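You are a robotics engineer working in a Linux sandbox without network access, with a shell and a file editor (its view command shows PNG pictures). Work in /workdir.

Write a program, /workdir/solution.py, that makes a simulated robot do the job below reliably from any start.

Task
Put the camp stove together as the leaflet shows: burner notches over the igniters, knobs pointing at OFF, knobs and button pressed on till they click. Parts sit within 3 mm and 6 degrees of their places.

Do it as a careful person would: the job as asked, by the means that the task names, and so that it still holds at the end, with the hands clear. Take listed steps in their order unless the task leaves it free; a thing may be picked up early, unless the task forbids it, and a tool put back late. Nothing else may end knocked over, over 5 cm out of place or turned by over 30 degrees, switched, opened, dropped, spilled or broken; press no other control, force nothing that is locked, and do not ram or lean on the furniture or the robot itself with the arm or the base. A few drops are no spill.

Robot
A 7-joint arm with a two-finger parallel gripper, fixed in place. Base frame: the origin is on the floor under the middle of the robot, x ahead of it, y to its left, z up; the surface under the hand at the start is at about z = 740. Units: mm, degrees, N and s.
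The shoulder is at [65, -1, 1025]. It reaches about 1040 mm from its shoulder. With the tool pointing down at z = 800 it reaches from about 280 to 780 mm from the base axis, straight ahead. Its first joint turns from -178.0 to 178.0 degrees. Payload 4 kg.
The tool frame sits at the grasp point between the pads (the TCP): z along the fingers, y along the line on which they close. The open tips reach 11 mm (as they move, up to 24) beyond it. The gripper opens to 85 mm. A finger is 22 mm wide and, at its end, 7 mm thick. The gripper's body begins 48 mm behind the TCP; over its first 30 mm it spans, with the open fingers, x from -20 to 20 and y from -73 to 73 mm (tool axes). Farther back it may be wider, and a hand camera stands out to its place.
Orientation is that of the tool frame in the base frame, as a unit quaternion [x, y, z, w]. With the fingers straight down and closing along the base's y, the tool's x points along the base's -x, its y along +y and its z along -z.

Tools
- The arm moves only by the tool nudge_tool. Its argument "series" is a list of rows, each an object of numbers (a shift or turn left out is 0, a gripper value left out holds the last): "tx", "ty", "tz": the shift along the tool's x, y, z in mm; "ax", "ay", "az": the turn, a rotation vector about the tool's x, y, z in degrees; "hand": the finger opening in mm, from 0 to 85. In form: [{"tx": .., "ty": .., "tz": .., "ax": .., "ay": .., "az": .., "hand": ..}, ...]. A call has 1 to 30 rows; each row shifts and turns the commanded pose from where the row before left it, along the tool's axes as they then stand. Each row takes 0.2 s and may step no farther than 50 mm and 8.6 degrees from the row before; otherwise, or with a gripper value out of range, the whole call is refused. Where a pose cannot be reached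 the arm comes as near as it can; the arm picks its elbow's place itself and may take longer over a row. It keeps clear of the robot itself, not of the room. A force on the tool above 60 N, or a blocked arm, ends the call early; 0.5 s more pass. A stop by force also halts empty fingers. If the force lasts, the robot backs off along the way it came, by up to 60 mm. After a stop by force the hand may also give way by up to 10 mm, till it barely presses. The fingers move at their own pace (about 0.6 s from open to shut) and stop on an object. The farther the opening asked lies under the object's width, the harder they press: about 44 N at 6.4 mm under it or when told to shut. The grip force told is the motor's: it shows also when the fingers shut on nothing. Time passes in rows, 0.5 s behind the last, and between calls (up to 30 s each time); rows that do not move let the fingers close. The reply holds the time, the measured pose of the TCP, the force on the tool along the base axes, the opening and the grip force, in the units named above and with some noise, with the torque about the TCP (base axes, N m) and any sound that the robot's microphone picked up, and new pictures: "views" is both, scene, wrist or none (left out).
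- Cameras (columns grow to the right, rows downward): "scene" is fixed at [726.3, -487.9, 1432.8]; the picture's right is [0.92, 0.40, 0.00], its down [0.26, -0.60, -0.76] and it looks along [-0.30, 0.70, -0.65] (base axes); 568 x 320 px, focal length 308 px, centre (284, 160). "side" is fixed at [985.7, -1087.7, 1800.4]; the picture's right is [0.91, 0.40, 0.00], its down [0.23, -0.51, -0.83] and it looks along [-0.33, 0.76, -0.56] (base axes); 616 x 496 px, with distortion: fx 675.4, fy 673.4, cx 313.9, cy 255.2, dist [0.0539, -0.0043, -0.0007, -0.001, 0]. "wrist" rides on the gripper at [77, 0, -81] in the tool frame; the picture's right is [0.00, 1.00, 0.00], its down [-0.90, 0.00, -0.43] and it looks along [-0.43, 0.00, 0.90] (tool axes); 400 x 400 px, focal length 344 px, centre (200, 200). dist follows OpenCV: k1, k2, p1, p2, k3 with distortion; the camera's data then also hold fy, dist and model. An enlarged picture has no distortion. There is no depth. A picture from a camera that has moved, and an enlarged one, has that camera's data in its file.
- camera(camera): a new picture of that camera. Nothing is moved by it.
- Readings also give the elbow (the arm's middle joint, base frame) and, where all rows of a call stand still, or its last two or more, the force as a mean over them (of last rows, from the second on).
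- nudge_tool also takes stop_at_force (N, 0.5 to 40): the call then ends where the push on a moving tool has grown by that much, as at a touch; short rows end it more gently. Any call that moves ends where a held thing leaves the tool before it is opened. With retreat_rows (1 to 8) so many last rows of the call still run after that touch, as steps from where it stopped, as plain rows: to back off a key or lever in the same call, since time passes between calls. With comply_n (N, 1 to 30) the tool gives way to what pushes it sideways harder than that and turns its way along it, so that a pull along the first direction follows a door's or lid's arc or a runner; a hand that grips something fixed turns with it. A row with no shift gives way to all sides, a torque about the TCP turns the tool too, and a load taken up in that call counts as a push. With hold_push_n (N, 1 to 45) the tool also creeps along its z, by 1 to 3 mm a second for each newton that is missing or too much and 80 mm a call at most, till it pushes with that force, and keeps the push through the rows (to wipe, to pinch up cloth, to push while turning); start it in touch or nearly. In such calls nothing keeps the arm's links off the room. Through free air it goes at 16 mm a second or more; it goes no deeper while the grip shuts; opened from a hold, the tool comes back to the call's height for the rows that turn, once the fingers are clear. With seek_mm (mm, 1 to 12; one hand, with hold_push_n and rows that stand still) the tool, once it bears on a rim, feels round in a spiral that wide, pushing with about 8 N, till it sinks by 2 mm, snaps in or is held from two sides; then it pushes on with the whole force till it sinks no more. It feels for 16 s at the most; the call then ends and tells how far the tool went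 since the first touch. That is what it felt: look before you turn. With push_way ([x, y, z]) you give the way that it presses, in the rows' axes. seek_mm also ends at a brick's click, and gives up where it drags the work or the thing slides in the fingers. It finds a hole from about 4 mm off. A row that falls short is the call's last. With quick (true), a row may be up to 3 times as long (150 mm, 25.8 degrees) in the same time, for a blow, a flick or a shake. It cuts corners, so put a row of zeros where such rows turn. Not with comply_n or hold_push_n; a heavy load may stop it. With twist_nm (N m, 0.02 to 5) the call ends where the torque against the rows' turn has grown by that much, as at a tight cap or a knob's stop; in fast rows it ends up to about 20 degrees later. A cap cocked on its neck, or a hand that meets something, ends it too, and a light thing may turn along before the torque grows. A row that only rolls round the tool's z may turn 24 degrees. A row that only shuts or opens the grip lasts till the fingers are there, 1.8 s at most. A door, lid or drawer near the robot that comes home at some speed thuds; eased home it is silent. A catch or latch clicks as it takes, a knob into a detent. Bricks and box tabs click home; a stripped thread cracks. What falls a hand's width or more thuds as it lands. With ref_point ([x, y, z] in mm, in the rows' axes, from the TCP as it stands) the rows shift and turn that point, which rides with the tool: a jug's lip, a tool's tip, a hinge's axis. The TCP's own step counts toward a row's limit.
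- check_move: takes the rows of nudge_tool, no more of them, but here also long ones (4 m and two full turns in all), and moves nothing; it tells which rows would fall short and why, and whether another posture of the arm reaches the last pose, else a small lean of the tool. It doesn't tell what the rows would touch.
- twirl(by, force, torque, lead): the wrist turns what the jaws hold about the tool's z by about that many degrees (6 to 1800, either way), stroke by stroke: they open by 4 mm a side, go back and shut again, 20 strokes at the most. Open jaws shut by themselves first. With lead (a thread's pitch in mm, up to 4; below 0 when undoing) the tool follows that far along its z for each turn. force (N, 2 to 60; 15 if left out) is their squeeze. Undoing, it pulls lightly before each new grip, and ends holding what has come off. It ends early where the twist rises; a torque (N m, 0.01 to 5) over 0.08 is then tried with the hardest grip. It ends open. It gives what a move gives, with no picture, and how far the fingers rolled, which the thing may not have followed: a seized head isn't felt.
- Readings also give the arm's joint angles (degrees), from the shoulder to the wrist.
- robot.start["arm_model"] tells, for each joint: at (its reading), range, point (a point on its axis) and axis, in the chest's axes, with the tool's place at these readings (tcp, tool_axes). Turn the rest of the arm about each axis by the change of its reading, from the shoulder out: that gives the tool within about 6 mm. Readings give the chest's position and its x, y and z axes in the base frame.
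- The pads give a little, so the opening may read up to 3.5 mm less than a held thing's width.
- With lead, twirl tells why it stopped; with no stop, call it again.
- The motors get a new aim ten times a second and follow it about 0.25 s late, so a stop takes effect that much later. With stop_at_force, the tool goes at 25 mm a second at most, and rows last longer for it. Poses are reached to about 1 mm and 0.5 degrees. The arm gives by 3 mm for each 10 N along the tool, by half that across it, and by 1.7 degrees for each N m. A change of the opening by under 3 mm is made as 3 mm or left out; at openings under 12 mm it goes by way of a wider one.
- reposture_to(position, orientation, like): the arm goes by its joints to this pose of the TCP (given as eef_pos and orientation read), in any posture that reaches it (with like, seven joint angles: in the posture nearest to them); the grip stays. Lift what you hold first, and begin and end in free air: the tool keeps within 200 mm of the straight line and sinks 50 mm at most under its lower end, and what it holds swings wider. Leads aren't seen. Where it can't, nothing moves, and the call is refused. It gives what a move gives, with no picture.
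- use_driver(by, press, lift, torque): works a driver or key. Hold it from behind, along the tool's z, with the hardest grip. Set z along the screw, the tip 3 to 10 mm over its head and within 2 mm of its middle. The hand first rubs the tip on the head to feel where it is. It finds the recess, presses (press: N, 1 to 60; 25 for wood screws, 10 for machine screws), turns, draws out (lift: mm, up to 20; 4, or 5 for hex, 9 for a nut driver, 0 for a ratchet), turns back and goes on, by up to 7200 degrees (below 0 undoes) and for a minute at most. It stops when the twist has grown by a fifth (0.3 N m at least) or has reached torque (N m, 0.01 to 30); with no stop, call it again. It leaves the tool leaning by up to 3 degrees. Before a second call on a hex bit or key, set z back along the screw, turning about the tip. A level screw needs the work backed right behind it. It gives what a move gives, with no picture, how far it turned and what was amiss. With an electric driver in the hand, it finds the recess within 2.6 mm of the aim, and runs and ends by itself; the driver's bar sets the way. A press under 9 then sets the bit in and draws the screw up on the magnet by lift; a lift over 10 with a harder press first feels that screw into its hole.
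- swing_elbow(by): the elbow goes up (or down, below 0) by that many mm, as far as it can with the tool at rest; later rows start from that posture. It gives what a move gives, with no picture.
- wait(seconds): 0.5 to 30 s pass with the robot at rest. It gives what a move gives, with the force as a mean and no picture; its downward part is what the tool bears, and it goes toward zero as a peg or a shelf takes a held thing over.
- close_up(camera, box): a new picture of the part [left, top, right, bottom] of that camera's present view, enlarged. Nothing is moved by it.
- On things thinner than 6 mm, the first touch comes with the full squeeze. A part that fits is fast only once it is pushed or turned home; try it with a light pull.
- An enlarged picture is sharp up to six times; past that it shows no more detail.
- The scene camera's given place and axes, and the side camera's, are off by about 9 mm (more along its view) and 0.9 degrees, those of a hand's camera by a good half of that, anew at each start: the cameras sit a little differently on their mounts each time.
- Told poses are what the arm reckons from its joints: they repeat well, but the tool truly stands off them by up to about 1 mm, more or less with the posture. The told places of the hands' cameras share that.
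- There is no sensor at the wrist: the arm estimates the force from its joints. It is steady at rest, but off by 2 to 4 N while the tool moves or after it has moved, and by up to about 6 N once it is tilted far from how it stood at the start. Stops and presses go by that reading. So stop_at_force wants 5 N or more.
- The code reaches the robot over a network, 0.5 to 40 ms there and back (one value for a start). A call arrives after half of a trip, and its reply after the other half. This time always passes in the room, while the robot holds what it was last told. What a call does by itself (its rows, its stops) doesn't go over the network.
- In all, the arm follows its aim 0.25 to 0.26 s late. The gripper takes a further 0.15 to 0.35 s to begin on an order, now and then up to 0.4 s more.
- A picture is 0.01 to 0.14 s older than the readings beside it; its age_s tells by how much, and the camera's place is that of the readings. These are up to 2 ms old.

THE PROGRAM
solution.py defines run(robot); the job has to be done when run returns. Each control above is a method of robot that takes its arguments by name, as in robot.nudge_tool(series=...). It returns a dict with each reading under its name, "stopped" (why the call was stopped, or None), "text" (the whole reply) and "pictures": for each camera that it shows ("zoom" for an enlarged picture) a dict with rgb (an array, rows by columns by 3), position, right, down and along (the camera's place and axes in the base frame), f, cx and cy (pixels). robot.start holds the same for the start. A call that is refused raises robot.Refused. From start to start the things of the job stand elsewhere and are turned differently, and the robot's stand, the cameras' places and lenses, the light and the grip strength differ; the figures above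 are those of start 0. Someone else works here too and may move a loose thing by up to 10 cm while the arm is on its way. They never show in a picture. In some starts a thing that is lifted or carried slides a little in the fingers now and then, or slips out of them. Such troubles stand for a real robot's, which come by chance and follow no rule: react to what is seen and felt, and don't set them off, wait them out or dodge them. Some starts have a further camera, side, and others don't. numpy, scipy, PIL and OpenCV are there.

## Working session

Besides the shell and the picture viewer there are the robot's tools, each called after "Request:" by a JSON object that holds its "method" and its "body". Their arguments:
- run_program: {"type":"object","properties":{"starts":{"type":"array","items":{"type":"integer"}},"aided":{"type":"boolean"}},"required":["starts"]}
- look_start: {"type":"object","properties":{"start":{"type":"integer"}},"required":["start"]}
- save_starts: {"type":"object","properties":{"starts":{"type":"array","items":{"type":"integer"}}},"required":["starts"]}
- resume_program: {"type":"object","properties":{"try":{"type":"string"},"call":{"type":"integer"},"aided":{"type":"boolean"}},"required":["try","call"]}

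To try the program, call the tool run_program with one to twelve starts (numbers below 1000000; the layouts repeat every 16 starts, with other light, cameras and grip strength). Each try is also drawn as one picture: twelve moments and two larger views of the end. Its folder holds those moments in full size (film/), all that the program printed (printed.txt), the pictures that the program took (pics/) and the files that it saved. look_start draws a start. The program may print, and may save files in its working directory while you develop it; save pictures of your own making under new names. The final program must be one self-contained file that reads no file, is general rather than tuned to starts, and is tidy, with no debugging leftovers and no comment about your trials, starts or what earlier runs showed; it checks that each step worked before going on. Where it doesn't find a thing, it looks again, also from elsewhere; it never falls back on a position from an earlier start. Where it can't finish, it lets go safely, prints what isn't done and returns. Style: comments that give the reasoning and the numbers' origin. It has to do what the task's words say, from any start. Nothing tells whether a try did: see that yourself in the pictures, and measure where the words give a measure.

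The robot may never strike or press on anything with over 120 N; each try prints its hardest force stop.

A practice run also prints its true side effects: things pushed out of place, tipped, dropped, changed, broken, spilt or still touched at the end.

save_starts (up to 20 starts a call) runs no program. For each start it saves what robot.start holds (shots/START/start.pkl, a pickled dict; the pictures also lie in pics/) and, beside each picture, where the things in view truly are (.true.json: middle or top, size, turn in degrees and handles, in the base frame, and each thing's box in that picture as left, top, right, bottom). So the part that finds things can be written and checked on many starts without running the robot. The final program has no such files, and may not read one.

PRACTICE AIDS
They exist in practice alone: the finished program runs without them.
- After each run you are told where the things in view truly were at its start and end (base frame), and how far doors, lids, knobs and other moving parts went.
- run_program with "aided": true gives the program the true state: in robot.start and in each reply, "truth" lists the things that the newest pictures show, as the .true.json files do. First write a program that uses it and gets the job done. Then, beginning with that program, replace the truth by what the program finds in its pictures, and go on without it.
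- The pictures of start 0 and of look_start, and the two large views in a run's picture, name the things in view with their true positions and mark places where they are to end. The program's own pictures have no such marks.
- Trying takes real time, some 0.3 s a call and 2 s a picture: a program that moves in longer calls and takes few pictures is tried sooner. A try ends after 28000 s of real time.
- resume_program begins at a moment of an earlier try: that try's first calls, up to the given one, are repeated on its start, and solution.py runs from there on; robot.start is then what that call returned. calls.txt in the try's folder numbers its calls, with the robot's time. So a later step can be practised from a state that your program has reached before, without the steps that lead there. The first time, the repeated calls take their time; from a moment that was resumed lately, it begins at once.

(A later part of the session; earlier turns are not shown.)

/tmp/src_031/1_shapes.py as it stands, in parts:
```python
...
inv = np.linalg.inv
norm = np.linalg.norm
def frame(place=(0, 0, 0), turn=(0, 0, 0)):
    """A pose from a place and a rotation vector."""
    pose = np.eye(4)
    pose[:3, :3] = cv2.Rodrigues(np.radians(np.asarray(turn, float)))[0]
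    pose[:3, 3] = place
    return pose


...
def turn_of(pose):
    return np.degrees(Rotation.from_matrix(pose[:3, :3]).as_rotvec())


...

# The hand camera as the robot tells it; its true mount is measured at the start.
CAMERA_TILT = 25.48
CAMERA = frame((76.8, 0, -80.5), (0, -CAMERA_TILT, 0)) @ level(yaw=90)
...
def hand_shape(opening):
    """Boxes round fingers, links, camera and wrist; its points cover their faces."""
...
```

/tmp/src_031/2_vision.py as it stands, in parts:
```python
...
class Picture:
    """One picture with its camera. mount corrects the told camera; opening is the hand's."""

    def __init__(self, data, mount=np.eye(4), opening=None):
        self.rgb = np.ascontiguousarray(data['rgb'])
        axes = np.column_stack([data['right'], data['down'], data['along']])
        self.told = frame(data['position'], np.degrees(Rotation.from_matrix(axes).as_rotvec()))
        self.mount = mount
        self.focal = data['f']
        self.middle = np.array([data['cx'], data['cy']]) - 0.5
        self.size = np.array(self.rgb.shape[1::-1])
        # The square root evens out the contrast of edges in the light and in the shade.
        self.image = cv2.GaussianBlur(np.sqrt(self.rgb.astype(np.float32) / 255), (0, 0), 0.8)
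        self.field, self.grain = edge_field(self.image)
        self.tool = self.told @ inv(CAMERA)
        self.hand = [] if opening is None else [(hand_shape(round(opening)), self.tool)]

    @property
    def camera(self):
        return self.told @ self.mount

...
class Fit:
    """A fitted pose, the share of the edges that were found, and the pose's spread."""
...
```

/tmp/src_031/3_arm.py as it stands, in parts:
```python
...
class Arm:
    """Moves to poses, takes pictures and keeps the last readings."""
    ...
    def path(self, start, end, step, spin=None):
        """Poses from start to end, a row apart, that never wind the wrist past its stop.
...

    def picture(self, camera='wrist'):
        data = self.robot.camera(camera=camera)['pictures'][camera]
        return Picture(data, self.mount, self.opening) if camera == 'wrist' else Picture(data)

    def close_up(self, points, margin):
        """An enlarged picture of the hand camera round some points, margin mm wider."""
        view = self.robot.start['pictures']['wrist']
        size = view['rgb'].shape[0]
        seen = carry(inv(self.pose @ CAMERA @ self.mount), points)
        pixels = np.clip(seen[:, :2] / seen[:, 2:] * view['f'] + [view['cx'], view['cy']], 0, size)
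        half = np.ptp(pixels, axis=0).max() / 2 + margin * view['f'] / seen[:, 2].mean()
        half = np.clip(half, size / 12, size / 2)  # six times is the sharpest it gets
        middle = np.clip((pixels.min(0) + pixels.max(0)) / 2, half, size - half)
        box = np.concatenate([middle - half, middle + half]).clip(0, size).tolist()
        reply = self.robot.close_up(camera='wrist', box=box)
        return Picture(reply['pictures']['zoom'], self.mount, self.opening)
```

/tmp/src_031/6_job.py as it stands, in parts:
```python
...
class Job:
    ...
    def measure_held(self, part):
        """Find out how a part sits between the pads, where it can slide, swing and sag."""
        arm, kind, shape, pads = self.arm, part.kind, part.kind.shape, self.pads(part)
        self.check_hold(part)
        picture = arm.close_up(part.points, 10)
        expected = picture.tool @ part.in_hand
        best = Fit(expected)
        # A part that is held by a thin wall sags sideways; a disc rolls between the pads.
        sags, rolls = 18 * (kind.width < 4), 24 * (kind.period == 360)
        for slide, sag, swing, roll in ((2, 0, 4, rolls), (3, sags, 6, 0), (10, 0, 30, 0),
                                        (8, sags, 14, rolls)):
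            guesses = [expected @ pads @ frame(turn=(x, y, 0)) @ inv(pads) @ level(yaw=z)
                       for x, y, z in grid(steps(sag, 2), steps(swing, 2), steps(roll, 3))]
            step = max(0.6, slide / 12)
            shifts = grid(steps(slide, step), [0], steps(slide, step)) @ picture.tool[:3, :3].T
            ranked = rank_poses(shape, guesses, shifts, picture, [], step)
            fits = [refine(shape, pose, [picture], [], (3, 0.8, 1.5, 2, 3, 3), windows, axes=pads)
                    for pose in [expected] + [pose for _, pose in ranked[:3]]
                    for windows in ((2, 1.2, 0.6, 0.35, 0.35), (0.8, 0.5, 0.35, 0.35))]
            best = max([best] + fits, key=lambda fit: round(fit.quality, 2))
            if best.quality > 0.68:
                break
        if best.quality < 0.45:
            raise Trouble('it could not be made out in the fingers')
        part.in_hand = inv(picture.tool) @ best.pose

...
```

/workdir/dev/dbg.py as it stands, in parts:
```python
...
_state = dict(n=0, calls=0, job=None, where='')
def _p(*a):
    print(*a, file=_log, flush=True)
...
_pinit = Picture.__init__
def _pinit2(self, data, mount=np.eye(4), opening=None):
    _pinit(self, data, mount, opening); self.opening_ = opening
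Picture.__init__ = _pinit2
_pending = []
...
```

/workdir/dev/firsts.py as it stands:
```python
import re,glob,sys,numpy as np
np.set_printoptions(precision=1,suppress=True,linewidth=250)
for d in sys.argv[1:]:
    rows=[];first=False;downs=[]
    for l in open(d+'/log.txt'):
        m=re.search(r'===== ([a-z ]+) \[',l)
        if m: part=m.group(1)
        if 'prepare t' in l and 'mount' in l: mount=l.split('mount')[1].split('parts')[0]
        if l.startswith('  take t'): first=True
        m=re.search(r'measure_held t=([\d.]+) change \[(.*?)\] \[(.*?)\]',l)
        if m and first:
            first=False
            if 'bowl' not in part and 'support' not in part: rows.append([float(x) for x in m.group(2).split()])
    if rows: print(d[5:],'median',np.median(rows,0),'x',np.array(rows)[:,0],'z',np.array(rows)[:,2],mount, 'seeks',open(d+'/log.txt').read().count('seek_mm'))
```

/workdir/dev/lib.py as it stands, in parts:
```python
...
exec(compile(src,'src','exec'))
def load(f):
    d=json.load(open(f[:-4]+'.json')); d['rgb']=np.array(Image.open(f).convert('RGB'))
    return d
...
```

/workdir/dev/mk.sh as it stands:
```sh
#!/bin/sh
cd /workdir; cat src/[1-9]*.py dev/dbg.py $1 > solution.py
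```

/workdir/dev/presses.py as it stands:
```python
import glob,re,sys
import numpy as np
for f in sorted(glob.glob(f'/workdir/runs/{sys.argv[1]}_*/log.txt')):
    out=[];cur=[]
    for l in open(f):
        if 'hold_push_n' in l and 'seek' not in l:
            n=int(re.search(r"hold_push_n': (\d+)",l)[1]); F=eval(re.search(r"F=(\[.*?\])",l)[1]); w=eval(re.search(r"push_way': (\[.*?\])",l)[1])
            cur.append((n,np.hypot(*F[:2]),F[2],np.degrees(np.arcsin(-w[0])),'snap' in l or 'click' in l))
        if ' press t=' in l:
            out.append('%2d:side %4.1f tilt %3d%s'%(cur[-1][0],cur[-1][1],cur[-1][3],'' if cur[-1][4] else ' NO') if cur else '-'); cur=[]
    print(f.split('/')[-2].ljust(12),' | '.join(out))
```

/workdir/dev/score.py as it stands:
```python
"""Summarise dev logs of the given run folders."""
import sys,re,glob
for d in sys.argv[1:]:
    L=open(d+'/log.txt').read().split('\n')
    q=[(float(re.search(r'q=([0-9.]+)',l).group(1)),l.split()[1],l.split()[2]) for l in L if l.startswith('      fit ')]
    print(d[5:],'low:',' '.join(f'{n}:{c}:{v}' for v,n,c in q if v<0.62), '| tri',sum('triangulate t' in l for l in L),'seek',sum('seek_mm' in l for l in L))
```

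```bash
cd /workdir && cat > /tmp/t.py <<'E'
import sys; sys.path.insert(0,'/workdir/dev')
from lib import *
np.set_printoptions(precision=2,suppress=True,linewidth=200)
rows=[]
for d in sorted(glob.glob('/workdir/shots/*'),key=lambda d:int(d.split('/')[-1])):
    st=pickle.load(open(d+'/start.pkl','rb'))
    pose=frame(st['eef_pos'],np.degrees(Rotation.from_quat(st['orientation']).as_rotvec()))
    w=st['pictures']['wrist']; p=Picture(w)
    e=inv(CAMERA)@inv(pose)@p.told
    rows.append((int(d.split('/')[-1]),*e[:3,3],*turn_of(e),w['f'],w['cx'],w['cy'],*w['rgb'].shape[:2]))
rows=np.array(rows); print(rows.min(0)); print(rows.max(0)); print(rows[:8]); print([k for k in w if k!='rgb'])
E
python3 /tmp/t.py; cat runs/032_start181/pics/000_wrist.json; echo; cat runs/032_start165/pics/000_wrist.json; echo; head -5 runs/032_start181/calls.txt; ls runs/032_start181 | grep -v fit_
```

```text
[  0.    -0.36  -1.12  -0.58  -0.13  -0.13  -0.16 344.3  200.   200.   400.   400.  ]
[159.     0.4    0.36   1.3    0.12   0.15   0.16 344.3  200.   200.   400.   400.  ]
[[  0.     0.04  -0.16   0.2    0.04   0.06   0.05 344.3  200.   200.   400.   400.  ]
 [  1.     0.2    0.09   0.04   0.06  -0.05  -0.03 344.3  200.   200.   400.   400.  ]
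 [  2.    -0.18  -0.41  -0.53  -0.08  -0.05  -0.16 344.3  200.   200.   400.   400.  ]
 [  3.     0.21  -0.01   0.16   0.1    0.02   0.02 344.3  200.   200.   400.   400.  ]
 [  4.     0.06   0.04  -0.09   0.01  -0.08  -0.05 344.3  200.   200.   400.   400.  ]
 [  5.    -0.11  -0.06  -0.2   -0.01  -0.    -0.02 344.3  200.   200.   400.   400.  ]
 [  6.     0.14  -0.18  -0.09  -0.04  -0.01  -0.03 344.3  200.   200.   400.   400.  ]
 [  7.    -0.05  -0.13   0.05  -0.02  -0.1    0.04 344.3  200.   200.   400.   400.  ]]
['position', 'right', 'down', 'along', 'f', 'cx', 'cy', 'age_s']
{"position": [332.6, 99.7, 1198.4], "right": [0.0006, 1.0, -0.0021], "down": [0.9042, 0.0004, 0.4272], "along": [0.4272, -0.0022, -0.9042], "f": 344.3, "cx": 200.0, "cy": 200.0, "age_s": 0.043}
{"position": [366.2, -121.7, 1171.1], "right": [0.0002, 1.0, -0.0004], "down": [0.9026, 0.0, 0.4304], "along": [0.4304, -0.0005, -0.9026], "f": 344.3, "cx": 200.0, "cy": 200.0, "age_s": 0.043}
1 4.2 s reposture_to
2 5.1 s nudge_tool
3 5.1 s camera
4 5.3 s camera
5 5.5 s camera
calls.txt
film
film.png
log.txt
pics
printed.txt
solution.py
```

Request:
{"method": "save_starts", "body": {"starts": [181]}}

```text
shots/181: start.pkl, pics/000_scene.true.json, pics/000_wrist.true.json, pics/000_side.true.json
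```

```bash
cd /workdir && sed -i 's/print(rows\[:8\]);/print(rows[np.argsort(-np.abs(rows[:,1:4]).max(1))[:6]]); print(rows[-1]);/' /tmp/t.py && python3 /tmp/t.py; python3 - <<'E'
import pickle,numpy as np
np.set_printoptions(precision=2,suppress=True,linewidth=200)
for s in (5,133,149,181):
    st=pickle.load(open(f'/workdir/shots/{s}/start.pkl','rb'))
    print(s,st['eef_pos'],st['orientation'],st['joint angles'],st['pictures']['wrist']['position'],st['chest position'])
print(st['text'][:1500])
E
```

```text
[  0.    -0.36  -3.2   -0.58  -0.13  -0.13  -0.16 344.3  200.   200.   400.   400.  ]
[181.     0.4    0.36   1.3    0.12   0.15   0.16 344.3  200.   200.   400.   400.  ]
[[181.     0.24  -3.2   -0.07  -0.04  -0.08  -0.13 344.3  200.   200.   400.   400.  ]
 [ 20.     0.4   -0.06   1.3    0.02  -0.03   0.02 344.3  200.   200.   400.   400.  ]
 [ 23.    -0.1   -1.12  -0.2   -0.11  -0.01  -0.04 344.3  200.   200.   400.   400.  ]
 [152.     0.2    0.1    0.71   0.03  -0.02   0.02 344.3  200.   200.   400.   400.  ]
 [139.     0.1    0.17  -0.58  -0.02  -0.03   0.02 344.3  200.   200.   400.   400.  ]
 [129.     0.25  -0.06  -0.58  -0.01   0.02   0.03 344.3  200.   200.   400.   400.  ]]
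[181.     0.24  -3.2   -0.07  -0.04  -0.08  -0.13 344.3  200.   200.   400.   400.  ]
['position', 'right', 'down', 'along', 'f', 'cx', 'cy', 'age_s']
5 [456.1, -58.6, 1065.5] [0.002, 1.0, 0.0, 0.001] [118.7, -43.9, 79.7, 90.1, 43.5, 96.9, 143.6] [ 379.   -58.4 1146. ] [0.1, -0.1, 1024.8]
133 [377.0, 293.3, 1084.8] [0.0, 1.0, 0.0, 0.0] [41.8, 16.5, -1.1, 79.7, 0.3, 83.8, 137.1] [ 299.9  293.  1165.4] [-0.2, 0.2, 1024.9]
149 [336.8, -312.8, 1071.2] [0.0, 1.0, 0.0, 0.0] [-48.7, 14.8, 0.0, 84.6, 0.0, 80.6, -131.4] [ 260.1 -312.8 1151.6] [0.1, -0.0, 1024.9]
181 [412.0, 99.3, 1118.9] [0.001, 1.0, 0.0, -0.002] [-38.6, 22.2, -79.4, 83.8, 21.7, 91.8, 140.7] [ 332.6   99.7 1198.4] [-0.1, 0.1, 1024.7]
clock: 0.0
eef_pos: [412.0, 99.3, 1118.9]
orientation: [0.001, 1.0, 0.0, -0.002]
ft_force: [0.0, 0.0, 0.0]
moment: [0.0, 0.0, 0.0]
gripper_width: 85.3
gripper_force: 0.0
joint angles: [-38.6, 22.2, -79.4, 83.8, 21.7, 91.8, 140.7]
elbow: [173.0, -104.2, 1417.1]
chest position: [-0.1, 0.1, 1024.7]
chest axes: [[1.0, -0.0004, 0.0], [0.0004, 1.0, 0.0], [0.0, 0.0, 1.0]]
```

```bash
cd /workdir && python3 - <<'E'
import re
def sub(p,a,b,n=1):
    s=open(p).read(); assert s.count(a)>=1,(p,a); 
    if n: assert s.count(a)==n,(p,a,s.count(a))
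    open(p,'w').write(s.replace(a,b))
sub('src/2_vision.py','''    """One picture with its camera. mount corrects the told camera; opening is the hand's."""

    def __init__(self, data, mount=np.eye(4), opening=None):''','''    """One picture with its camera. mount corrects the told camera; hand may hide things."""

    def __init__(self, data, mount=np.eye(4), hand=()):''')
sub('src/2_vision.py','''        self.tool = self.told @ inv(CAMERA)
        self.hand = [] if opening is None else [(hand_shape(round(opening)), self.tool)]
''','''        self.hand = list(hand)
''')
sub('src/3_arm.py','''    def picture(self, camera='wrist'):
        data = self.robot.camera(camera=camera)['pictures'][camera]
        return Picture(data, self.mount, self.opening) if camera == 'wrist' else Picture(data)
''','''    def hand_picture(self, data):
        return Picture(data, self.mount, [(hand_shape(round(self.opening)), self.pose)])

    def picture(self, camera='wrist'):
        data = self.robot.camera(camera=camera)['pictures'][camera]
        return self.hand_picture(data) if camera == 'wrist' else Picture(data)
''')
sub('src/3_arm.py','''        reply = self.robot.close_up(camera='wrist', box=box)
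        return Picture(reply['pictures']['zoom'], self.mount, self.opening)
''','''        return self.hand_picture(self.robot.close_up(camera='wrist', box=box)['pictures']['zoom'])
''')
sub('src/6_job.py','''        picture = arm.close_up(part.points, 10)
        expected = picture.tool @ part.in_hand
        best = Fit(expected)
''','''        picture, expected = arm.close_up(part.points, 10), part.pose
        best = Fit(expected)

        def likelihood(fit):
            # A head's teeth can pass for its notch, so a turn has to earn its better match.
            return fit.quality - norm(turn_of(inv(expected) @ fit.pose)) / 400

''')
sub('src/6_job.py',"@ picture.tool[:3, :3].T","@ arm.pose[:3, :3].T")
sub('src/6_job.py',"key=lambda fit: round(fit.quality, 2))","key=likelihood)")
sub('src/6_job.py',"part.in_hand = inv(picture.tool) @ best.pose","part.in_hand = inv(arm.pose) @ best.pose")
sub('src/1_shapes.py',"# The hand camera as the robot tells it; its true mount is measured at the start.","# The hand camera's rough mount, for planning views; the true one is measured at the start.")
sub('dev/dbg.py','''def _pinit2(self, data, mount=np.eye(4), opening=None):
    _pinit(self, data, mount, opening); self.opening_ = opening
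''','''def _pinit2(self, data, mount=np.eye(4), hand=()):
    _pinit(self, data, mount, hand); self.opening_ = next((k for k in range(90) if hand and hand[0][0] is hand_shape(k)), None)
''')
sub('dev/lib.py',"def load(f):","""_P=Picture.__init__
def _compat(self,data,mount=np.eye(4),opening=None):
    _P(self,data,mount); self.tool=self.told@inv(CAMERA)
    if opening is not None: self.hand=[(hand_shape(round(opening)),self.tool)]
Picture.__init__=_compat
def load(f):""")
E
grep -n "\.tool" src/*.py dev/inject.py dev/dbg.py; sed -i 's/next((k for k in range(90) if hand and hand\[0\]\[0\] is hand_shape(k)), None)/_state.get("opening") if hand else None/' dev/dbg.py; cat >> dev/dbg.py <<'E'
_hp = Arm.hand_picture
def _hp2(self, data):
    _state['opening'] = self.opening
    p = _hp(self, data)
    e = inv(CAMERA) @ inv(self.pose) @ p.told
    _state.setdefault('tolds', []).append(np.concatenate([e[:3, 3], turn_of(e)]))
    return p
Arm.hand_picture = _hp2
_run2 = run
def run(robot):
    try:
        _run2(robot)
    finally:
        t = np.array(_state['tolds']); _p('told mount', t.mean(0), t.std(0), np.abs(t - t.mean(0)).max(0))
E
sh dev/mk.sh; python3 -c "import solution" ; rm -f log.txt
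```

```text
(no output)
```

Request:
{"method": "run_program", "body": {"starts": [181,176,182,183,184,185,186,187,188,189,190,191]}}

```text
start 181: the program ran to its end; ended at 520 s after 359 calls; force stops 0; side effects: none; picture: runs/034_start181/film.png
truly, at the start (base frame, mm): camp stove middle [542.0, -53.0, 782.0], turned -89.0 degrees; large drip bowl middle [412.0, 435.0, 753.0], turned 3.0 degrees; large burner head middle [368.0, 231.0, 750.0], turned -106.0 degrees; large flame cap middle [343.0, 64.0, 746.0], turned 100.0 degrees; pan support middle [628.0, 293.0, 761.0], turned -109.0 degrees; small drip bowl middle [355.0, -496.0, 753.0], turned -115.0 degrees; small burner head middle [340.0, -151.0, 750.0], turned -30.0 degrees; small flame cap middle [334.0, -65.0, 746.0], turned 19.0 degrees; pan support middle [616.0, -430.0, 761.0], turned -83.0 degrees; stove knob middle [474.0, 223.0, 754.0], turned -51.0 degrees; stove knob middle [452.0, -345.0, 754.0], turned -127.0 degrees; igniter button middle [489.0, -490.0, 749.0], turned -177.0 degrees
truly, at the end (base frame, mm): camp stove middle [542.0, -53.0, 782.0], turned -89.0 degrees; large drip bowl middle [568.0, 50.0, 807.0], turned 3.0 degrees; large burner head middle [568.0, 50.0, 820.0], turned -89.0 degrees; large flame cap middle [567.0, 51.0, 830.0], turned 99.0 degrees; pan support middle [568.0, 51.0, 831.0], turned -89.0 degrees; small drip bowl middle [570.0, -155.0, 807.0], turned -114.0 degrees; small burner head middle [570.0, -156.0, 820.0], turned -89.0 degrees; small flame cap middle [570.0, -155.0, 830.0], turned 19.0 degrees; pan support middle [570.0, -155.0, 831.0], turned -89.0 degrees; stove knob middle [434.0, 49.0, 827.0],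 turned -91.0 degrees; stove knob middle [437.0, -157.0, 827.0], turned -90.0 degrees; igniter button middle [435.0, -54.0, 822.0], turned -176.0 degrees
large flame cap, try 1: it was no longer where it had been seen
The stove is put together.

start 176: the program ran to its end; ended at 518 s after 357 calls; force stops 0; side effects: none; picture: runs/034_start176/film.png
truly, at the start (base frame, mm): camp stove middle [468.0, 401.0, 782.0], turned -43.0 degrees; large drip bowl middle [-22.0, 587.0, 753.0], turned -127.0 degrees; large burner head middle [122.0, 431.0, 750.0], turned 39.0 degrees; large flame cap middle [181.0, 358.0, 746.0], turned -8.0 degrees; pan support middle [276.0, 686.0, 761.0], turned 38.0 degrees; small drip bowl middle [629.0, -50.0, 753.0], turned -90.0 degrees; small burner head middle [343.0, 195.0, 750.0], turned -105.0 degrees; small flame cap middle [461.0, 94.0, 746.0], turned -56.0 degrees; pan support middle [746.0, 202.0, 761.0], turned -33.0 degrees; stove knob middle [193.0, 547.0, 754.0], turned -177.0 degrees; stove knob middle [596.0, 88.0, 754.0], turned -132.0 degrees; igniter button middle [831.0, 45.0, 749.0], turned 158.0 degrees
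truly, at the end (base frame, mm): camp stove middle [468.0, 401.0, 782.0], turned -43.0 degrees; large drip bowl middle [411.0, 492.0, 807.0], turned -124.0 degrees; large burner head middle [411.0, 492.0, 820.0], turned -44.0 degrees; large flame cap middle [412.0, 492.0, 830.0], turned -7.0 degrees; pan support middle [412.0, 492.0, 831.0], turned 47.0 degrees; small drip bowl middle [561.0, 350.0, 807.0], turned -89.0 degrees; small burner head middle [562.0, 350.0, 820.0], turned -44.0 degrees; small flame cap middle [562.0, 350.0, 830.0], turned -54.0 degrees; pan support middle [562.0, 350.0, 831.0], turned -43.0 degrees; stove knob middle [320.0, 395.0, 827.0], turned -43.0 degrees; stove knob middle [470.0, 253.0, 827.0], turned -43.0 degrees; igniter button middle [395.0, 324.0, 822.0], turned 153.0 degrees
The stove is put together.

start 182: the program ran to its end; ended at 737 s after 458 calls; force stops 0; side effects: none; picture: runs/034_start182/film.png
truly, at the start (base frame, mm): camp stove middle [537.0, 358.0, 782.0], turned -45.0 degrees; large drip bowl middle [63.0, 484.0, 753.0], turned -136.0 degrees; large burner head middle [306.0, 278.0, 750.0], turned 107.0 degrees; large flame cap middle [166.0, 588.0, 746.0], turned 54.0 degrees; pan support middle [295.0, 681.0, 761.0], turned 42.0 degrees; small drip bowl middle [621.0, -16.0, 753.0], turned 141.0 degrees; small burner head middle [451.0, 176.0, 750.0], turned 156.0 degrees; small flame cap middle [499.0, 121.0, 746.0], turned -159.0 degrees; pan support middle [903.0, 61.0, 761.0], turned -47.0 degrees; stove knob middle [254.0, 439.0, 754.0], turned 132.0 degrees; stove knob middle [759.0, 102.0, 754.0], turned 115.0 degrees; igniter button middle [774.0, 11.0,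 749.0], turned -152.0 degrees
truly, at the end (base frame, mm): camp stove middle [537.0, 358.0, 782.0], turned -45.0 degrees; large drip bowl middle [483.0, 449.0, 807.0], turned -137.0 degrees; large burner head middle [483.0, 450.0, 820.0], turned -45.0 degrees; large flame cap middle [483.0, 451.0, 830.0], turned 54.0 degrees; pan support middle [483.0, 450.0, 831.0], turned 45.0 degrees; small drip bowl middle [629.0, 303.0, 807.0], turned 140.0 degrees; small burner head middle [629.0, 305.0, 820.0], turned -45.0 degrees; small flame cap middle [629.0, 304.0, 830.0], turned -160.0 degrees; pan support middle [629.0, 304.0, 831.0], turned -45.0 degrees; stove knob middle [389.0, 355.0, 827.0], turned -44.0 degrees; stove knob middle [535.0, 210.0, 827.0], turned -48.0 degrees; igniter button middle [462.0, 283.0, 822.0], turned -149.0 degrees
small drip bowl, try 1: a move was stopped: stopped in row 5: the held thing left the tool; the commanded pose is now the measured one
large burner head, try 1: a move was stopped: stopped in row 10: the held thing left the tool; the commanded pose is now the measured one
large burner head, try 2: it has to be stood on a free spot first
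small burner head, try 1: a move was stopped: stopped in row 4: the held thing left the tool; the commanded pose is now the measured one
The stove is put together.

start 183: the program ran to its end; ended at 489 s after 344 calls; force stops 0; side effects: none; picture: runs/034_start183/film.png
truly, at the start (base frame, mm): camp stove middle [490.0, 491.0, 782.0], turned -46.0 degrees; large drip bowl middle [76.0, 679.0, 753.0], turned -41.0 degrees; large burner head middle [152.0, 499.0, 750.0], turned 156.0 degrees; large flame cap middle [260.0, 375.0, 746.0], turned 24.0 degrees; pan support middle [275.0, 761.0, 761.0], turned -54.0 degrees; small drip bowl middle [580.0, 58.0, 753.0], turned -25.0 degrees; small burner head middle [494.0, 140.0, 750.0], turned 85.0 degrees; small flame cap middle [391.0, 283.0, 746.0], turned -100.0 degrees; pan support middle [791.0, 260.0, 761.0], turned -54.0 degrees; stove knob middle [209.0, 602.0, 754.0], turned 117.0 degrees; stove knob middle [604.0, 193.0, 754.0], turned -111.0 degrees; igniter button middle [834.0, 98.0, 749.0], turned 37.0 degrees
truly, at the end (base frame, mm): camp stove middle [490.0, 491.0, 782.0], turned -46.0 degrees; large drip bowl middle [438.0, 584.0, 807.0], turned -41.0 degrees; large burner head middle [438.0, 583.0, 820.0], turned -46.0 degrees; large flame cap middle [438.0, 583.0, 830.0], turned 68.0 degrees; pan support middle [438.0, 583.0, 831.0], turned -46.0 degrees; small drip bowl middle [581.0, 436.0, 807.0], turned -28.0 degrees; small burner head middle [581.0, 435.0, 820.0], turned -45.0 degrees; small flame cap middle [581.0, 435.0, 830.0], turned -101.0 degrees; pan support middle [581.0, 435.0, 831.0], turned -46.0 degrees; stove knob middle [342.0,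 491.0, 827.0], turned -45.0 degrees; stove knob middle [485.0, 343.0, 827.0], turned -46.0 degrees; igniter button middle [413.0, 417.0, 822.0], turned 35.0 degrees
The stove is put together.

start 184: the program ran to its end; ended at 518 s after 369 calls; force stops 0; side effects: none; picture: runs/034_start184/film.png
truly, at the start (base frame, mm): camp stove middle [529.0, 464.0, 782.0], turned 132.0 degrees; large drip bowl middle [57.0, 682.0, 753.0], turned -148.0 degrees; large burner head middle [211.0, 476.0, 750.0], turned -71.0 degrees; large flame cap middle [273.0, 580.0, 746.0], turned -49.0 degrees; pan support middle [289.0, 787.0, 761.0], turned 43.0 degrees; small drip bowl middle [757.0, -4.0, 753.0], turned -132.0 degrees; small burner head middle [343.0, 321.0, 750.0], turned 179.0 degrees; small flame cap middle [427.0, 252.0, 746.0], turned 29.0 degrees; pan support middle [877.0, 213.0, 761.0], turned 51.0 degrees; stove knob middle [200.0, 628.0, 754.0], turned 2.0 degrees; stove knob middle [662.0, 184.0, 754.0], turned 58.0 degrees; igniter button middle [684.0, 61.0, 749.0], turned 118.0 degrees
truly, at the end (base frame, mm): camp stove middle [529.0, 464.0, 782.0], turned 132.0 degrees; large drip bowl middle [578.0, 369.0, 807.0], turned -153.0 degrees; large burner head middle [579.0, 370.0, 820.0], turned 132.0 degrees; large flame cap middle [580.0, 370.0, 830.0], turned -52.0 degrees; pan support middle [441.0, 523.0, 831.0], turned 42.0 degrees; small drip bowl middle [440.0, 522.0, 807.0], turned -135.0 degrees; small burner head middle [440.0, 522.0, 820.0], turned 132.0 degrees; small flame cap middle [440.0, 522.0, 830.0], turned 26.0 degrees; pan support middle [579.0, 370.0, 831.0], turned 42.0 degrees; stove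 knob middle [539.0, 612.0, 827.0], turned 132.0 degrees; stove knob middle [677.0, 460.0, 827.0], turned 133.0 degrees; igniter button middle [608.0, 536.0, 822.0], turned 115.0 degrees; stove leaflet middle [553.0, 884.0, 873.0], turned -38.0 degrees; press leaflet middle [920.0, 510.0, 873.0], turned 135.0 degrees
large drip bowl, try 1: it was no longer where it had been seen
The stove is put together.

start 185: the program ran to its end; ended at 507 s after 349 calls; force stops 0; side effects: none; picture: runs/034_start185/film.png
truly, at the start (base frame, mm): camp stove middle [565.0, 425.0, 782.0], turned -43.0 degrees; large drip bowl middle [46.0, 622.0, 753.0], turned 133.0 degrees; large burner head middle [233.0, 498.0, 750.0], turned 1.0 degrees; large flame cap middle [307.0, 567.0, 746.0], turned -74.0 degrees; pan support middle [387.0, 731.0, 761.0], turned -58.0 degrees; small drip bowl middle [728.0, 11.0, 753.0], turned -47.0 degrees; small burner head middle [364.0, 339.0, 750.0], turned -45.0 degrees; small flame cap middle [891.0, 33.0, 746.0], turned -94.0 degrees; pan support middle [913.0, 219.0, 761.0], turned 140.0 degrees; stove knob middle [176.0, 645.0, 754.0], turned -30.0 degrees; stove knob middle [686.0, 183.0, 754.0], turned 45.0 degrees; igniter button middle [686.0, 101.0, 749.0], turned -62.0 degrees
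truly, at the end (base frame, mm): camp stove middle [565.0, 425.0, 782.0], turned -43.0 degrees; large drip bowl middle [509.0, 515.0, 807.0], turned 135.0 degrees; large burner head middle [508.0, 516.0, 820.0], turned -43.0 degrees; large flame cap middle [509.0, 516.0, 830.0], turned -67.0 degrees; pan support middle [508.0, 516.0, 831.0], turned -44.0 degrees; small drip bowl middle [657.0, 374.0, 807.0], turned -47.0 degrees; small burner head middle [659.0, 374.0, 820.0], turned -43.0 degrees; small flame cap middle [659.0, 374.0, 830.0], turned -93.0 degrees; pan support middle [658.0, 374.0, 831.0], turned 137.0 degrees; stove knob middle [417.0, 419.0, 827.0], turned -43.0 degrees; stove knob middle [567.0, 277.0, 827.0], turned -43.0 degrees; igniter button middle [492.0, 348.0, 822.0], turned -64.0 degrees
The stove is put together.

start 186: the program ran to its end; ended at 504 s after 349 calls; force stops 0; side effects: none; picture: runs/034_start186/film.png
truly, at the start (base frame, mm): camp stove middle [547.0, 345.0, 782.0], turned -43.0 degrees; large drip bowl middle [40.0, 511.0, 753.0], turned 5.0 degrees; large burner head middle [138.0, 344.0, 750.0], turned 93.0 degrees; large flame cap middle [214.0, 440.0, 746.0], turned -15.0 degrees; pan support middle [292.0, 676.0, 761.0], turned -57.0 degrees; small drip bowl middle [675.0, -106.0, 753.0], turned -32.0 degrees; small burner head middle [549.0, 7.0, 750.0], turned -115.0 degrees; small flame cap middle [460.0, 141.0, 746.0], turned 35.0 degrees; pan support middle [826.0, 125.0, 761.0], turned -40.0 degrees; stove knob middle [204.0, 554.0, 754.0], turned -16.0 degrees; stove knob middle [711.0, 41.0, 754.0], turned -104.0 degrees; igniter button middle [851.0, -80.0, 749.0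], turned 83.0 degrees
truly, at the end (base frame, mm): camp stove middle [547.0, 345.0, 782.0], turned -43.0 degrees; large drip bowl middle [491.0, 436.0, 807.0], turned 7.0 degrees; large burner head middle [490.0, 436.0, 820.0], turned -43.0 degrees; large flame cap middle [491.0, 435.0, 830.0], turned -13.0 degrees; pan support middle [491.0, 435.0, 831.0], turned -44.0 degrees; small drip bowl middle [641.0, 294.0, 807.0], turned -31.0 degrees; small burner head middle [641.0, 295.0, 820.0], turned -43.0 degrees; small flame cap middle [641.0, 295.0, 830.0], turned 37.0 degrees; pan support middle [641.0, 295.0, 831.0], turned -43.0 degrees; stove knob middle [399.0, 338.0, 827.0], turned -44.0 degrees; stove knob middle [550.0, 197.0, 827.0], turned -45.0 degrees; igniter button middle [475.0, 268.0, 822.0], turned 70.0 degrees
The stove is put together.

start 187: the program ran to its end; ended at 557 s after 369 calls; force stops 0; side effects: none; picture: runs/034_start187/film.png
truly, at the start (base frame, mm): camp stove middle [471.0, 556.0, 782.0], turned -43.0 degrees; large drip bowl middle [-28.0, 724.0, 753.0], turned 8.0 degrees; large burner head middle [238.0, 490.0, 750.0], turned 68.0 degrees; large flame cap middle [145.0, 578.0, 746.0], turned -64.0 degrees; pan support middle [245.0, 856.0, 761.0], turned 62.0 degrees; small drip bowl middle [608.0, 81.0, 753.0], turned -46.0 degrees; small burner head middle [284.0, 363.0, 750.0], turned -44.0 degrees; small flame cap middle [435.0, 248.0, 746.0], turned 58.0 degrees; pan support middle [752.0, 294.0, 761.0], turned -30.0 degrees; stove knob middle [207.0, 677.0, 754.0], turned 15.0 degrees; stove knob middle [495.0, 218.0, 754.0], turned -146.0 degrees; igniter button middle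 [736.0, 107.0, 749.0], turned -112.0 degrees
truly, at the end (base frame, mm): camp stove middle [471.0, 556.0, 782.0], turned -43.0 degrees; large drip bowl middle [414.0, 646.0, 807.0], turned 9.0 degrees; large burner head middle [415.0, 647.0, 820.0], turned -43.0 degrees; large flame cap middle [415.0, 647.0, 830.0], turned -63.0 degrees; pan support middle [415.0, 646.0, 831.0], turned 47.0 degrees; small drip bowl middle [564.0, 504.0, 807.0], turned -44.0 degrees; small burner head middle [565.0, 506.0, 820.0], turned -43.0 degrees; small flame cap middle [565.0, 505.0, 830.0], turned -1.0 degrees; pan support middle [565.0, 506.0, 831.0], turned -43.0 degrees; stove knob middle [323.0, 549.0, 827.0], turned -44.0 degrees; stove knob middle [473.0, 408.0, 827.0], turned -41.0 degrees; igniter button middle [398.0, 479.0, 822.0], turned -110.0 degrees
small burner head, try 1: it was no longer where it had been seen
The stove is put together.

start 188: the program ran to its end; ended at 508 s after 350 calls; force stops 0; side effects: none; picture: runs/034_start188/film.png
truly, at the start (base frame, mm): camp stove middle [445.0, 487.0, 782.0], turned -44.0 degrees; large drip bowl middle [-25.0, 706.0, 753.0], turned -109.0 degrees; large burner head middle [156.0, 580.0, 750.0], turned -38.0 degrees; large flame cap middle [300.0, 311.0, 746.0], turned 85.0 degrees; pan support middle [230.0, 794.0, 761.0], turned 150.0 degrees; small drip bowl middle [582.0, 102.0, 753.0], turned 134.0 degrees; small burner head middle [446.0, 183.0, 750.0], turned -101.0 degrees; small flame cap middle [543.0, 214.0, 746.0], turned 112.0 degrees; pan support middle [744.0, 289.0, 761.0], turned 143.0 degrees; stove knob middle [88.0, 632.0, 754.0], turned -12.0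 degrees; stove knob middle [684.0, 145.0, 754.0], turned 147.0 degrees; igniter button middle [726.0, 113.0, 749.0], turned -59.0 degrees
truly, at the end (base frame, mm): camp stove middle [445.0, 487.0, 782.0], turned -44.0 degrees; large drip bowl middle [389.0, 578.0, 807.0], turned -105.0 degrees; large burner head middle [388.0, 578.0, 820.0], turned -44.0 degrees; large flame cap middle [388.0, 578.0, 830.0], turned 56.0 degrees; pan support middle [389.0, 578.0, 831.0], turned 136.0 degrees; small drip bowl middle [537.0, 435.0, 807.0], turned 134.0 degrees; small burner head middle [538.0, 435.0, 820.0], turned -44.0 degrees; small flame cap middle [537.0, 435.0, 830.0], turned 113.0 degrees; pan support middle [538.0, 436.0, 831.0], turned 136.0 degrees; stove knob middle [296.0, 481.0, 827.0], turned -42.0 degrees; stove knob middle [445.0, 339.0, 827.0], turned -43.0 degrees; igniter button middle [371.0, 410.0, 822.0], turned -57.0 degrees
The stove is put together.

start 189: the program ran to its end; ended at 646 s after 424 calls; force stops 0; side effects: none; picture: runs/034_start189/film.png
truly, at the start (base frame, mm): camp stove middle [458.0, 529.0, 782.0], turned -45.0 degrees; large drip bowl middle [-13.0, 713.0, 753.0], turned -154.0 degrees; large burner head middle [151.0, 530.0, 750.0], turned -152.0 degrees; large flame cap middle [292.0, 421.0, 746.0], turned 45.0 degrees; pan support middle [272.0, 817.0, 761.0], turned -57.0 degrees; small drip bowl middle [686.0, 48.0, 753.0], turned -76.0 degrees; small burner head middle [574.0, 288.0, 750.0], turned -121.0 degrees; small flame cap middle [398.0, 271.0, 746.0], turned 115.0 degrees; pan support middle [747.0, 347.0, 761.0], turned -35.0 degrees; stove knob middle [171.0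, 698.0, 754.0], turned 3.0 degrees; stove knob middle [641.0, 243.0, 754.0], turned 6.0 degrees; igniter button middle [853.0, 153.0, 749.0], turned -105.0 degrees
truly, at the end (base frame, mm): camp stove middle [458.0, 529.0, 782.0], turned -45.0 degrees; large drip bowl middle [404.0, 621.0, 807.0], turned -154.0 degrees; large burner head middle [405.0, 621.0, 820.0], turned -45.0 degrees; large flame cap middle [405.0, 622.0, 830.0], turned 45.0 degrees; pan support middle [404.0, 622.0, 831.0], turned -45.0 degrees; small drip bowl middle [549.0, 475.0, 807.0], turned -76.0 degrees; small burner head middle [550.0, 475.0, 820.0], turned -45.0 degrees; small flame cap middle [549.0, 475.0, 830.0], turned 100.0 degrees; pan support middle [550.0, 476.0, 831.0], turned -45.0 degrees; stove knob middle [310.0, 527.0, 827.0], turned -45.0 degrees; stove knob middle [456.0, 381.0, 827.0], turned -46.0 degrees; igniter button middle [383.0, 454.0, 822.0], turned -105.0 degrees
large burner head, try 1: a move was stopped: stopped in row 5: the held thing left the tool; the commanded pose is now the measured one
large burner head, try 2: a move was stopped: stopped in row 6: the held thing left the tool; the commanded pose is now the measured one
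knob, try 1: a move was stopped: stopped in row 4: the held thing left the tool; the commanded pose is now the measured one
The stove is put together.

start 190: the program ran to its end; ended at 576 s after 383 calls; force stops 0; side effects: none; picture: runs/034_start190/film.png
truly, at the start (base frame, mm): camp stove middle [422.0, 410.0, 782.0], turned -39.0 degrees; large drip bowl middle [-45.0, 635.0, 753.0], turned -97.0 degrees; large burner head middle [106.0, 510.0, 750.0], turned -75.0 degrees; large flame cap middle [149.0, 361.0, 746.0], turned -93.0 degrees; pan support middle [216.0, 743.0, 761.0], turned -65.0 degrees; small drip bowl middle [555.0, -36.0, 753.0], turned 130.0 degrees; small burner head middle [379.0, 163.0, 750.0], turned -54.0 degrees; small flame cap middle [280.0, 244.0, 746.0], turned -75.0 degrees; pan support middle [750.0, 213.0, 761.0], turned 23.0 degrees; stove knob middle [167.0, 568.0, 754.0], turned 31.0 degrees; stove knob middle [608.0, 112.0, 754.0], turned -105.0 degrees; igniter button middle [717.0, -55.0, 749.0], turned -1.0 degrees
truly, at the end (base frame, mm): camp stove middle [422.0, 410.0, 782.0], turned -39.0 degrees; large drip bowl middle [359.0, 496.0, 807.0], turned -91.0 degrees; large burner head middle [359.0, 496.0, 820.0], turned -39.0 degrees; large flame cap middle [359.0, 496.0, 830.0], turned -88.0 degrees; pan support middle [358.0, 497.0, 831.0], turned -39.0 degrees; small drip bowl middle [518.0, 366.0, 807.0], turned 138.0 degrees; small burner head middle [519.0, 366.0, 820.0], turned -39.0 degrees; small flame cap middle [519.0, 366.0, 830.0], turned -70.0 degrees; pan support middle [519.0, 366.0, 831.0], turned 51.0 degrees; stove knob middle [274.0, 393.0, 827.0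], turned -39.0 degrees; stove knob middle [434.0, 263.0, 827.0], turned -38.0 degrees; igniter button middle [354.0, 328.0, 822.0], turned 22.0 degrees
small drip bowl, try 1: it was no longer where it had been seen
small drip bowl, try 2: a move was stopped: stopped in row 7: the held thing left the tool; the commanded pose is now the measured one
The stove is put together.

start 191: the program ran to its end; ended at 524 s after 365 calls; force stops 0; side effects: none; picture: runs/034_start191/film.png
truly, at the start (base frame, mm): camp stove middle [592.0, 446.0, 782.0], turned -49.0 degrees; large drip bowl middle [126.0, 664.0, 753.0], turned -138.0 degrees; large burner head middle [399.0, 316.0, 750.0], turned 145.0 degrees; large flame cap middle [271.0, 441.0, 746.0], turned -55.0 degrees; pan support middle [350.0, 748.0, 761.0], turned 143.0 degrees; small drip bowl middle [716.0, -13.0, 753.0], turned -10.0 degrees; small burner head middle [449.0, 250.0, 750.0], turned -18.0 degrees; small flame cap middle [676.0, 137.0, 746.0], turned -20.0 degrees; pan support middle [907.0, 162.0, 761.0], turned 45.0 degrees; stove knob middle [303.0, 575.0, 754.0], turned -146.0 degrees; stove knob middle [740.0, 183.0, 754.0], turned -93.0 degrees; igniter button middle [813.0, 91.0, 749.0], turned -65.0 degrees
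truly, at the end (base frame, mm): camp stove middle [592.0, 446.0, 782.0], turned -49.0 degrees; large drip bowl middle [544.0, 541.0, 807.0], turned -142.0 degrees; large burner head middle [545.0, 542.0, 820.0], turned -49.0 degrees; large flame cap middle [545.0, 542.0, 830.0], turned -44.0 degrees; pan support middle [544.0, 542.0, 831.0], turned 131.0 degrees; small drip bowl middle [680.0, 386.0, 807.0], turned -13.0 degrees; small burner head middle [680.0, 387.0, 820.0], turned -49.0 degrees; small flame cap middle [681.0, 386.0, 830.0], turned -24.0 degrees; pan support middle [680.0, 386.0, 831.0], turned 41.0 degrees; stove knob middle [444.0, 454.0, 827.0], turned -49.0 degrees; stove knob middle [580.0, 299.0, 827.0], turned -48.0 degrees; igniter button middle [512.0, 376.0, 822.0], turned -68.0 degrees
pan support, try 1: it was no longer where it had been seen
The stove is put together.
```

```bash
cd /workdir && python3 dev/score.py runs/034_*; grep -H "told mount" runs/034_*/log.txt | cut -c6-; python3 dev/firsts.py runs/034_* | cut -c1-42; grep -h "^cpu" runs/034_*/log.txt | tr '\n' ' '; python3 dev/presses.py 034 | tail -15
```

```text
034_start176 low:  | tri 0 seek 0
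034_start181 low: 38:inspect:0.16 | tri 0 seek 0
034_start182 low: 15:views:0.54 | tri 5 seek 0
034_start183 low: 6:inspect:0.54 10:measure_held:0.6 14:inspect:0.57 | tri 0 seek 1
034_start184 low: 6:inspect:0.09 | tri 0 seek 0
034_start185 low:  | tri 0 seek 0
034_start186 low:  | tri 0 seek 1
034_start187 low: 30:inspect:0.29 | tri 0 seek 0
034_start188 low: 47:measure_held:0.58 | tri 1 seek 1
034_start189 low: 17:measure_held:0.61 | tri 2 seek 0
034_start190 low: 14:inspect:0.06 | tri 1 seek 0
034_start191 low: 54:inspect:0.05 | tri 0 seek 0
034_start176/log.txt:told mount [-0.05  0.13 -0.19 -0.04  0.01 -0.01] [0.22 0.29 0.16 0.05 0.07 0.05] [0.74 0.68 0.65 0.13 0.16 0.17]
034_start181/log.txt:told mount [-0.01 -2.69  0.05 -0.    0.06 -0.02] [0.24 0.34 0.2  0.13 0.1  0.07] [0.72 1.1  0.83 0.24 0.25 0.16]
034_start182/log.txt:told mount [ 0.    0.13 -0.2   0.01  0.03 -0.06] [0.24 0.25 0.21 0.06 0.05 0.05] [1.21 0.79 0.6  0.15 0.16 0.13]
034_start183/log.txt:told mount [ 0.02  0.18 -0.06  0.    0.03 -0.03] [0.27 0.26 0.2  0.06 0.05 0.07] [1.02 0.79 0.74 0.26 0.28 0.49]
034_start184/log.txt:told mount [ 0.05  0.14 -0.04 -0.01  0.02  0.02] [0.26 0.25 0.2  0.05 0.05 0.05] [0.98 0.88 0.77 0.15 0.14 0.14]
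034_start185/log.txt:told mount [-0.01  0.21 -0.24 -0.   -0.06  0.05] [0.23 0.25 0.18 0.09 0.06 0.05] [0.61 0.53 0.58 0.2  0.17 0.11]
034_start186/log.txt:told mount [ 0.02  0.18 -0.2   0.    0.03 -0.07] [0.25 0.27 0.18 0.06 0.07 0.06] [1.08 0.83 0.74 0.15 0.34 0.42]
034_start187/log.txt:told mount [-0.05  0.19  0.09  0.03 -0.01  0.02] [0.24 0.34 0.22 0.07 0.07 0.06] [0.62 0.8  1.07 0.38 0.22 0.43]
034_start188/log.txt:told mount [-0.02  0.14 -0.05  0.03  0.02 -0.11] [0.22 0.31 0.21 0.08 0.07 0.07] [0.96 0.8  0.61 0.21 0.19 0.48]
034_start189/log.txt:told mount [ 0.05  0.2  -0.05 -0.02 -0.02  0.07] [0.22 0.27 0.21 0.05 0.06 0.06] [0.88 0.73 0.91 0.13 0.17 0.16]
034_start190/log.txt:told mount [ 0.02  0.2  -0.21 -0.01  0.01  0.02] [0.21 0.31 0.19 0.06 0.05 0.06] [0.62 0.76 0.5  0.15 0.17 0.38]
034_start191/log.txt:told mount [-0.03  0.18 -0.16 -0.01  0.01 -0.06] [0.2  0.29 0.23 0.05 0.05 0.05] [0.82 0.82 1.18 0.16 0.27 0.14]
034_start176 median [ 0.   0.3 -0.7] x [ 0
034_start181 median [ 0.1  0.2 -0.8] x [ 0
034_start182 median [ 0.4 -0.4 -0.6] x [-0
034_start183 median [ 0.3 -0.3 -1. ] x [-0
034_start184 median [ 0.3  0.5 -0.3] x [ 0
034_start185 median [ 0.3 -0.2 -1.1] x [ 0
034_start186 median [ 0.4  0.  -0.9] x [ 0
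034_start187 median [ 0.4  0.1 -0.4] x [ 2
034_start188 median [ 0.3 -0.1 -0.7] x [1.
034_start189 median [ 0.2  0.4 -0.6] x [ 0
034_start190 median [ 0.4  0.4 -0.8] x [ 0
034_start191 median [ 0.2 -0.2 -0.3] x [ 0
cpu 83.277994639 cpu 79.616807664 cpu 178.921364169 cpu 91.823896909 cpu 82.970731174 cpu 77.524560506 cpu 82.624805246 cpu 81.922969542 cpu 86.731553036 cpu 125.194532986 cpu 116.791719793 cpu 84.510297113 034_start176 14:side  2.2 tilt   0 | 20:side  6.7 tilt   0 | 14:side  2.8 tilt   0
034_start181 20:side  4.5 tilt   0 | 20:side  5.2 tilt   0
034_start182 26:side  5.9 tilt   0 | 26:side  4.4 tilt   0
034_start183 20:side  7.4 tilt   0 | 26:side  8.0 tilt   0
034_start184 26:side 11.7 tilt  16 | 26:side 12.4 tilt  16 | 14:side  3.3 tilt  15
034_start185 20:side  6.6 tilt   0 | 20:side  4.3 tilt   0
034_start186 20:side  6.9 tilt   0 | 20:side  5.5 tilt   0
034_start187 26:side  9.8 tilt   0 | 20:side  8.3 tilt   0 | 14:side  4.7 tilt   0
034_start188 20:side  6.4 tilt   0 | 20:side  5.6 tilt   0
034_start189 26:side  6.7 tilt   0 | - | 26:side  6.4 tilt   0 | 14:side  3.1 tilt   0
034_start190 20:side  4.5 tilt   0 | 20:side  5.2 tilt   0
034_start191 20:side  4.6 tilt   0 | 26:side  6.3 tilt   0 | 14:side  2.6 tilt   0
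```

```bash
cd /workdir && cat > solution.py <<'E'
import numpy as np
def run(robot):
    r = robot.nudge_tool(series=[{'tx': 40}, {'tx': 40}, {}])
    print(r['eef_pos'], r['clock'])
    for k in range(3):
        c = robot.camera(camera='wrist')
        print([k for k in c], c['pictures']['wrist']['position'], c['pictures']['wrist']['age_s'])
    c = robot.close_up(camera='wrist', box=[100, 100, 300, 300])
    print([k for k in c], c['pictures']['zoom']['position'], c['text'])
    for k in range(4):
        r = robot.nudge_tool(series=[{}])
        print(r['eef_pos'], r['clock'], robot.camera(camera='wrist')['pictures']['wrist']['position'])
E
awk 'length > 100 {print FILENAME": "FNR": "length}' src/*.py
```

```text
src/1_shapes.py: 365: 101
src/2_vision.py: 232: 101
src/2_vision.py: 359: 102
src/4_scene.py: 326: 102
```

Request:
{"method": "run_program", "body": {"starts": [0]}}

```text
start 0: the program ran to its end; ended at 5 s after 13 calls; force stops 0; side effects: none; picture: runs/035_start0/film.png
truly, at the start (base frame, mm): camp stove middle [468.0, 401.0, 782.0], turned -43.0 degrees; large drip bowl middle [-22.0, 587.0, 753.0], turned -127.0 degrees; large burner head middle [122.0, 431.0, 750.0], turned 39.0 degrees; large flame cap middle [181.0, 358.0, 746.0], turned -8.0 degrees; pan support middle [276.0, 686.0, 761.0], turned 38.0 degrees; small drip bowl middle [629.0, -50.0, 753.0], turned -90.0 degrees; small burner head middle [343.0, 195.0, 750.0], turned -105.0 degrees; small flame cap middle [461.0, 94.0, 746.0], turned -56.0 degrees; pan support middle [746.0, 202.0, 761.0], turned -33.0 degrees; stove knob middle [193.0, 547.0, 754.0], turned -177.0 degrees; stove knob middle [596.0, 88.0, 754.0], turned -132.0 degrees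; igniter button middle [831.0, 45.0, 749.0], turned 158.0 degrees
truly, at the end (base frame, mm): camp stove middle [468.0, 401.0, 782.0], turned -43.0 degrees; large drip bowl middle [-22.0, 587.0, 753.0], turned -127.0 degrees; large burner head middle [122.0, 431.0, 750.0], turned 39.0 degrees; large flame cap middle [181.0, 358.0, 746.0], turned -8.0 degrees; pan support middle [276.0, 686.0, 761.0], turned 38.0 degrees; small drip bowl middle [629.0, -50.0, 753.0], turned -90.0 degrees; small burner head middle [343.0, 195.0, 750.0], turned -105.0 degrees; small flame cap middle [461.0, 94.0, 746.0], turned -56.0 degrees; pan support middle [746.0, 202.0, 761.0], turned -33.0 degrees; stove knob middle [193.0, 547.0, 754.0], turned -177.0 degrees; stove knob middle [596.0, 88.0, 754.0], turned -132.0 degrees; igniter button middle [831.0, 45.0, 749.0], turned 158.0 degrees
[12.0, 364.9, 1099.1] 1.6
['stopped', 'text', 'taken', 'pictures'] [ -65.   365.2 1179.7] 0.028
['stopped', 'text', 'taken', 'pictures'] [ -65.   365.2 1179.7] 0.025
['stopped', 'text', 'taken', 'pictures'] [ -65.1  365.2 1179.8] 0.022
['stopped', 'text', '2.00 times; it has an f, cx and cy of its own', 'pictures'] [ -65.1  365.1 1179.8] 2.00 times; it has an f, cx and cy of its own
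[11.8, 364.8, 1099.3] 2.4 [ -65.   365.1 1180.1]
[11.8, 364.9, 1099.3] 3.2 [ -65.   365.1 1180. ]
[11.8, 364.9, 1099.2] 3.9 [ -65.   365.1 1180. ]
[11.8, 364.9, 1099.2] 4.7 [ -65.   365.1 1180. ]
```

```bash
cd /workdir && ls . dev; ls /tmp/*.png | head -50; ls runs | head -40 | tr '\n' ' '; cat shots/3/pics/000_scene.true.json | python3 -c "import json,sys; [print(t) for t in json.load(sys.stdin)['things'] if 'leaflet' in t['name']]"
```

```text
.:
dev
pics
runs
shots
solution.py
src
start0

dev:
ba.py
ba_parts.py
ba_parts2.py
ba_parts3.py
ba_stove.py
ba_stove2.py
base.py
bundle.py
dbg.py
det.py
det2.py
drops.py
e1.py
e2.py
e3.py
e4.py
e5.py
fall.py
fall2.py
fall3.py
fall4.py
firsts.py
g_stove.pkl
g_stove2.pkl
green.py
inject.py
lib.py
mk.sh
mont.py
off.py
only_knobs.py
only_prepare.py
plan.py
plan2.py
presses.py
q1.py
q10.py
q11.py
q12.py
q2.py
q3.py
q4.py
q5.py
q6.py
q7.py
q8.py
q9.py
rolls.py
score.py
stray.py
t_survey.py
teeth.py
w1.py
/tmp/a.png
/tmp/b.png
/tmp/c.png
/tmp/d.png
/tmp/m.png
/tmp/sc0.png
/tmp/sc1.png
002_start0 003_start0 004_start0 005_start0 006_start0 007_start1 007_start2 007_start3 007_start4 007_start5 007_start6 007_start7 007_start8 008_start10 008_start11 008_start12 008_start13 008_start14 008_start15 008_start9 009_start0 010_start0 011_start0 011_start4 012_start0 012_start1 012_start2 012_start3 012_start4 012_start5 013_start10 013_start11 013_start12 013_start13 013_start14 013_start15 013_start6 013_start7 013_start8 013_start9 
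```

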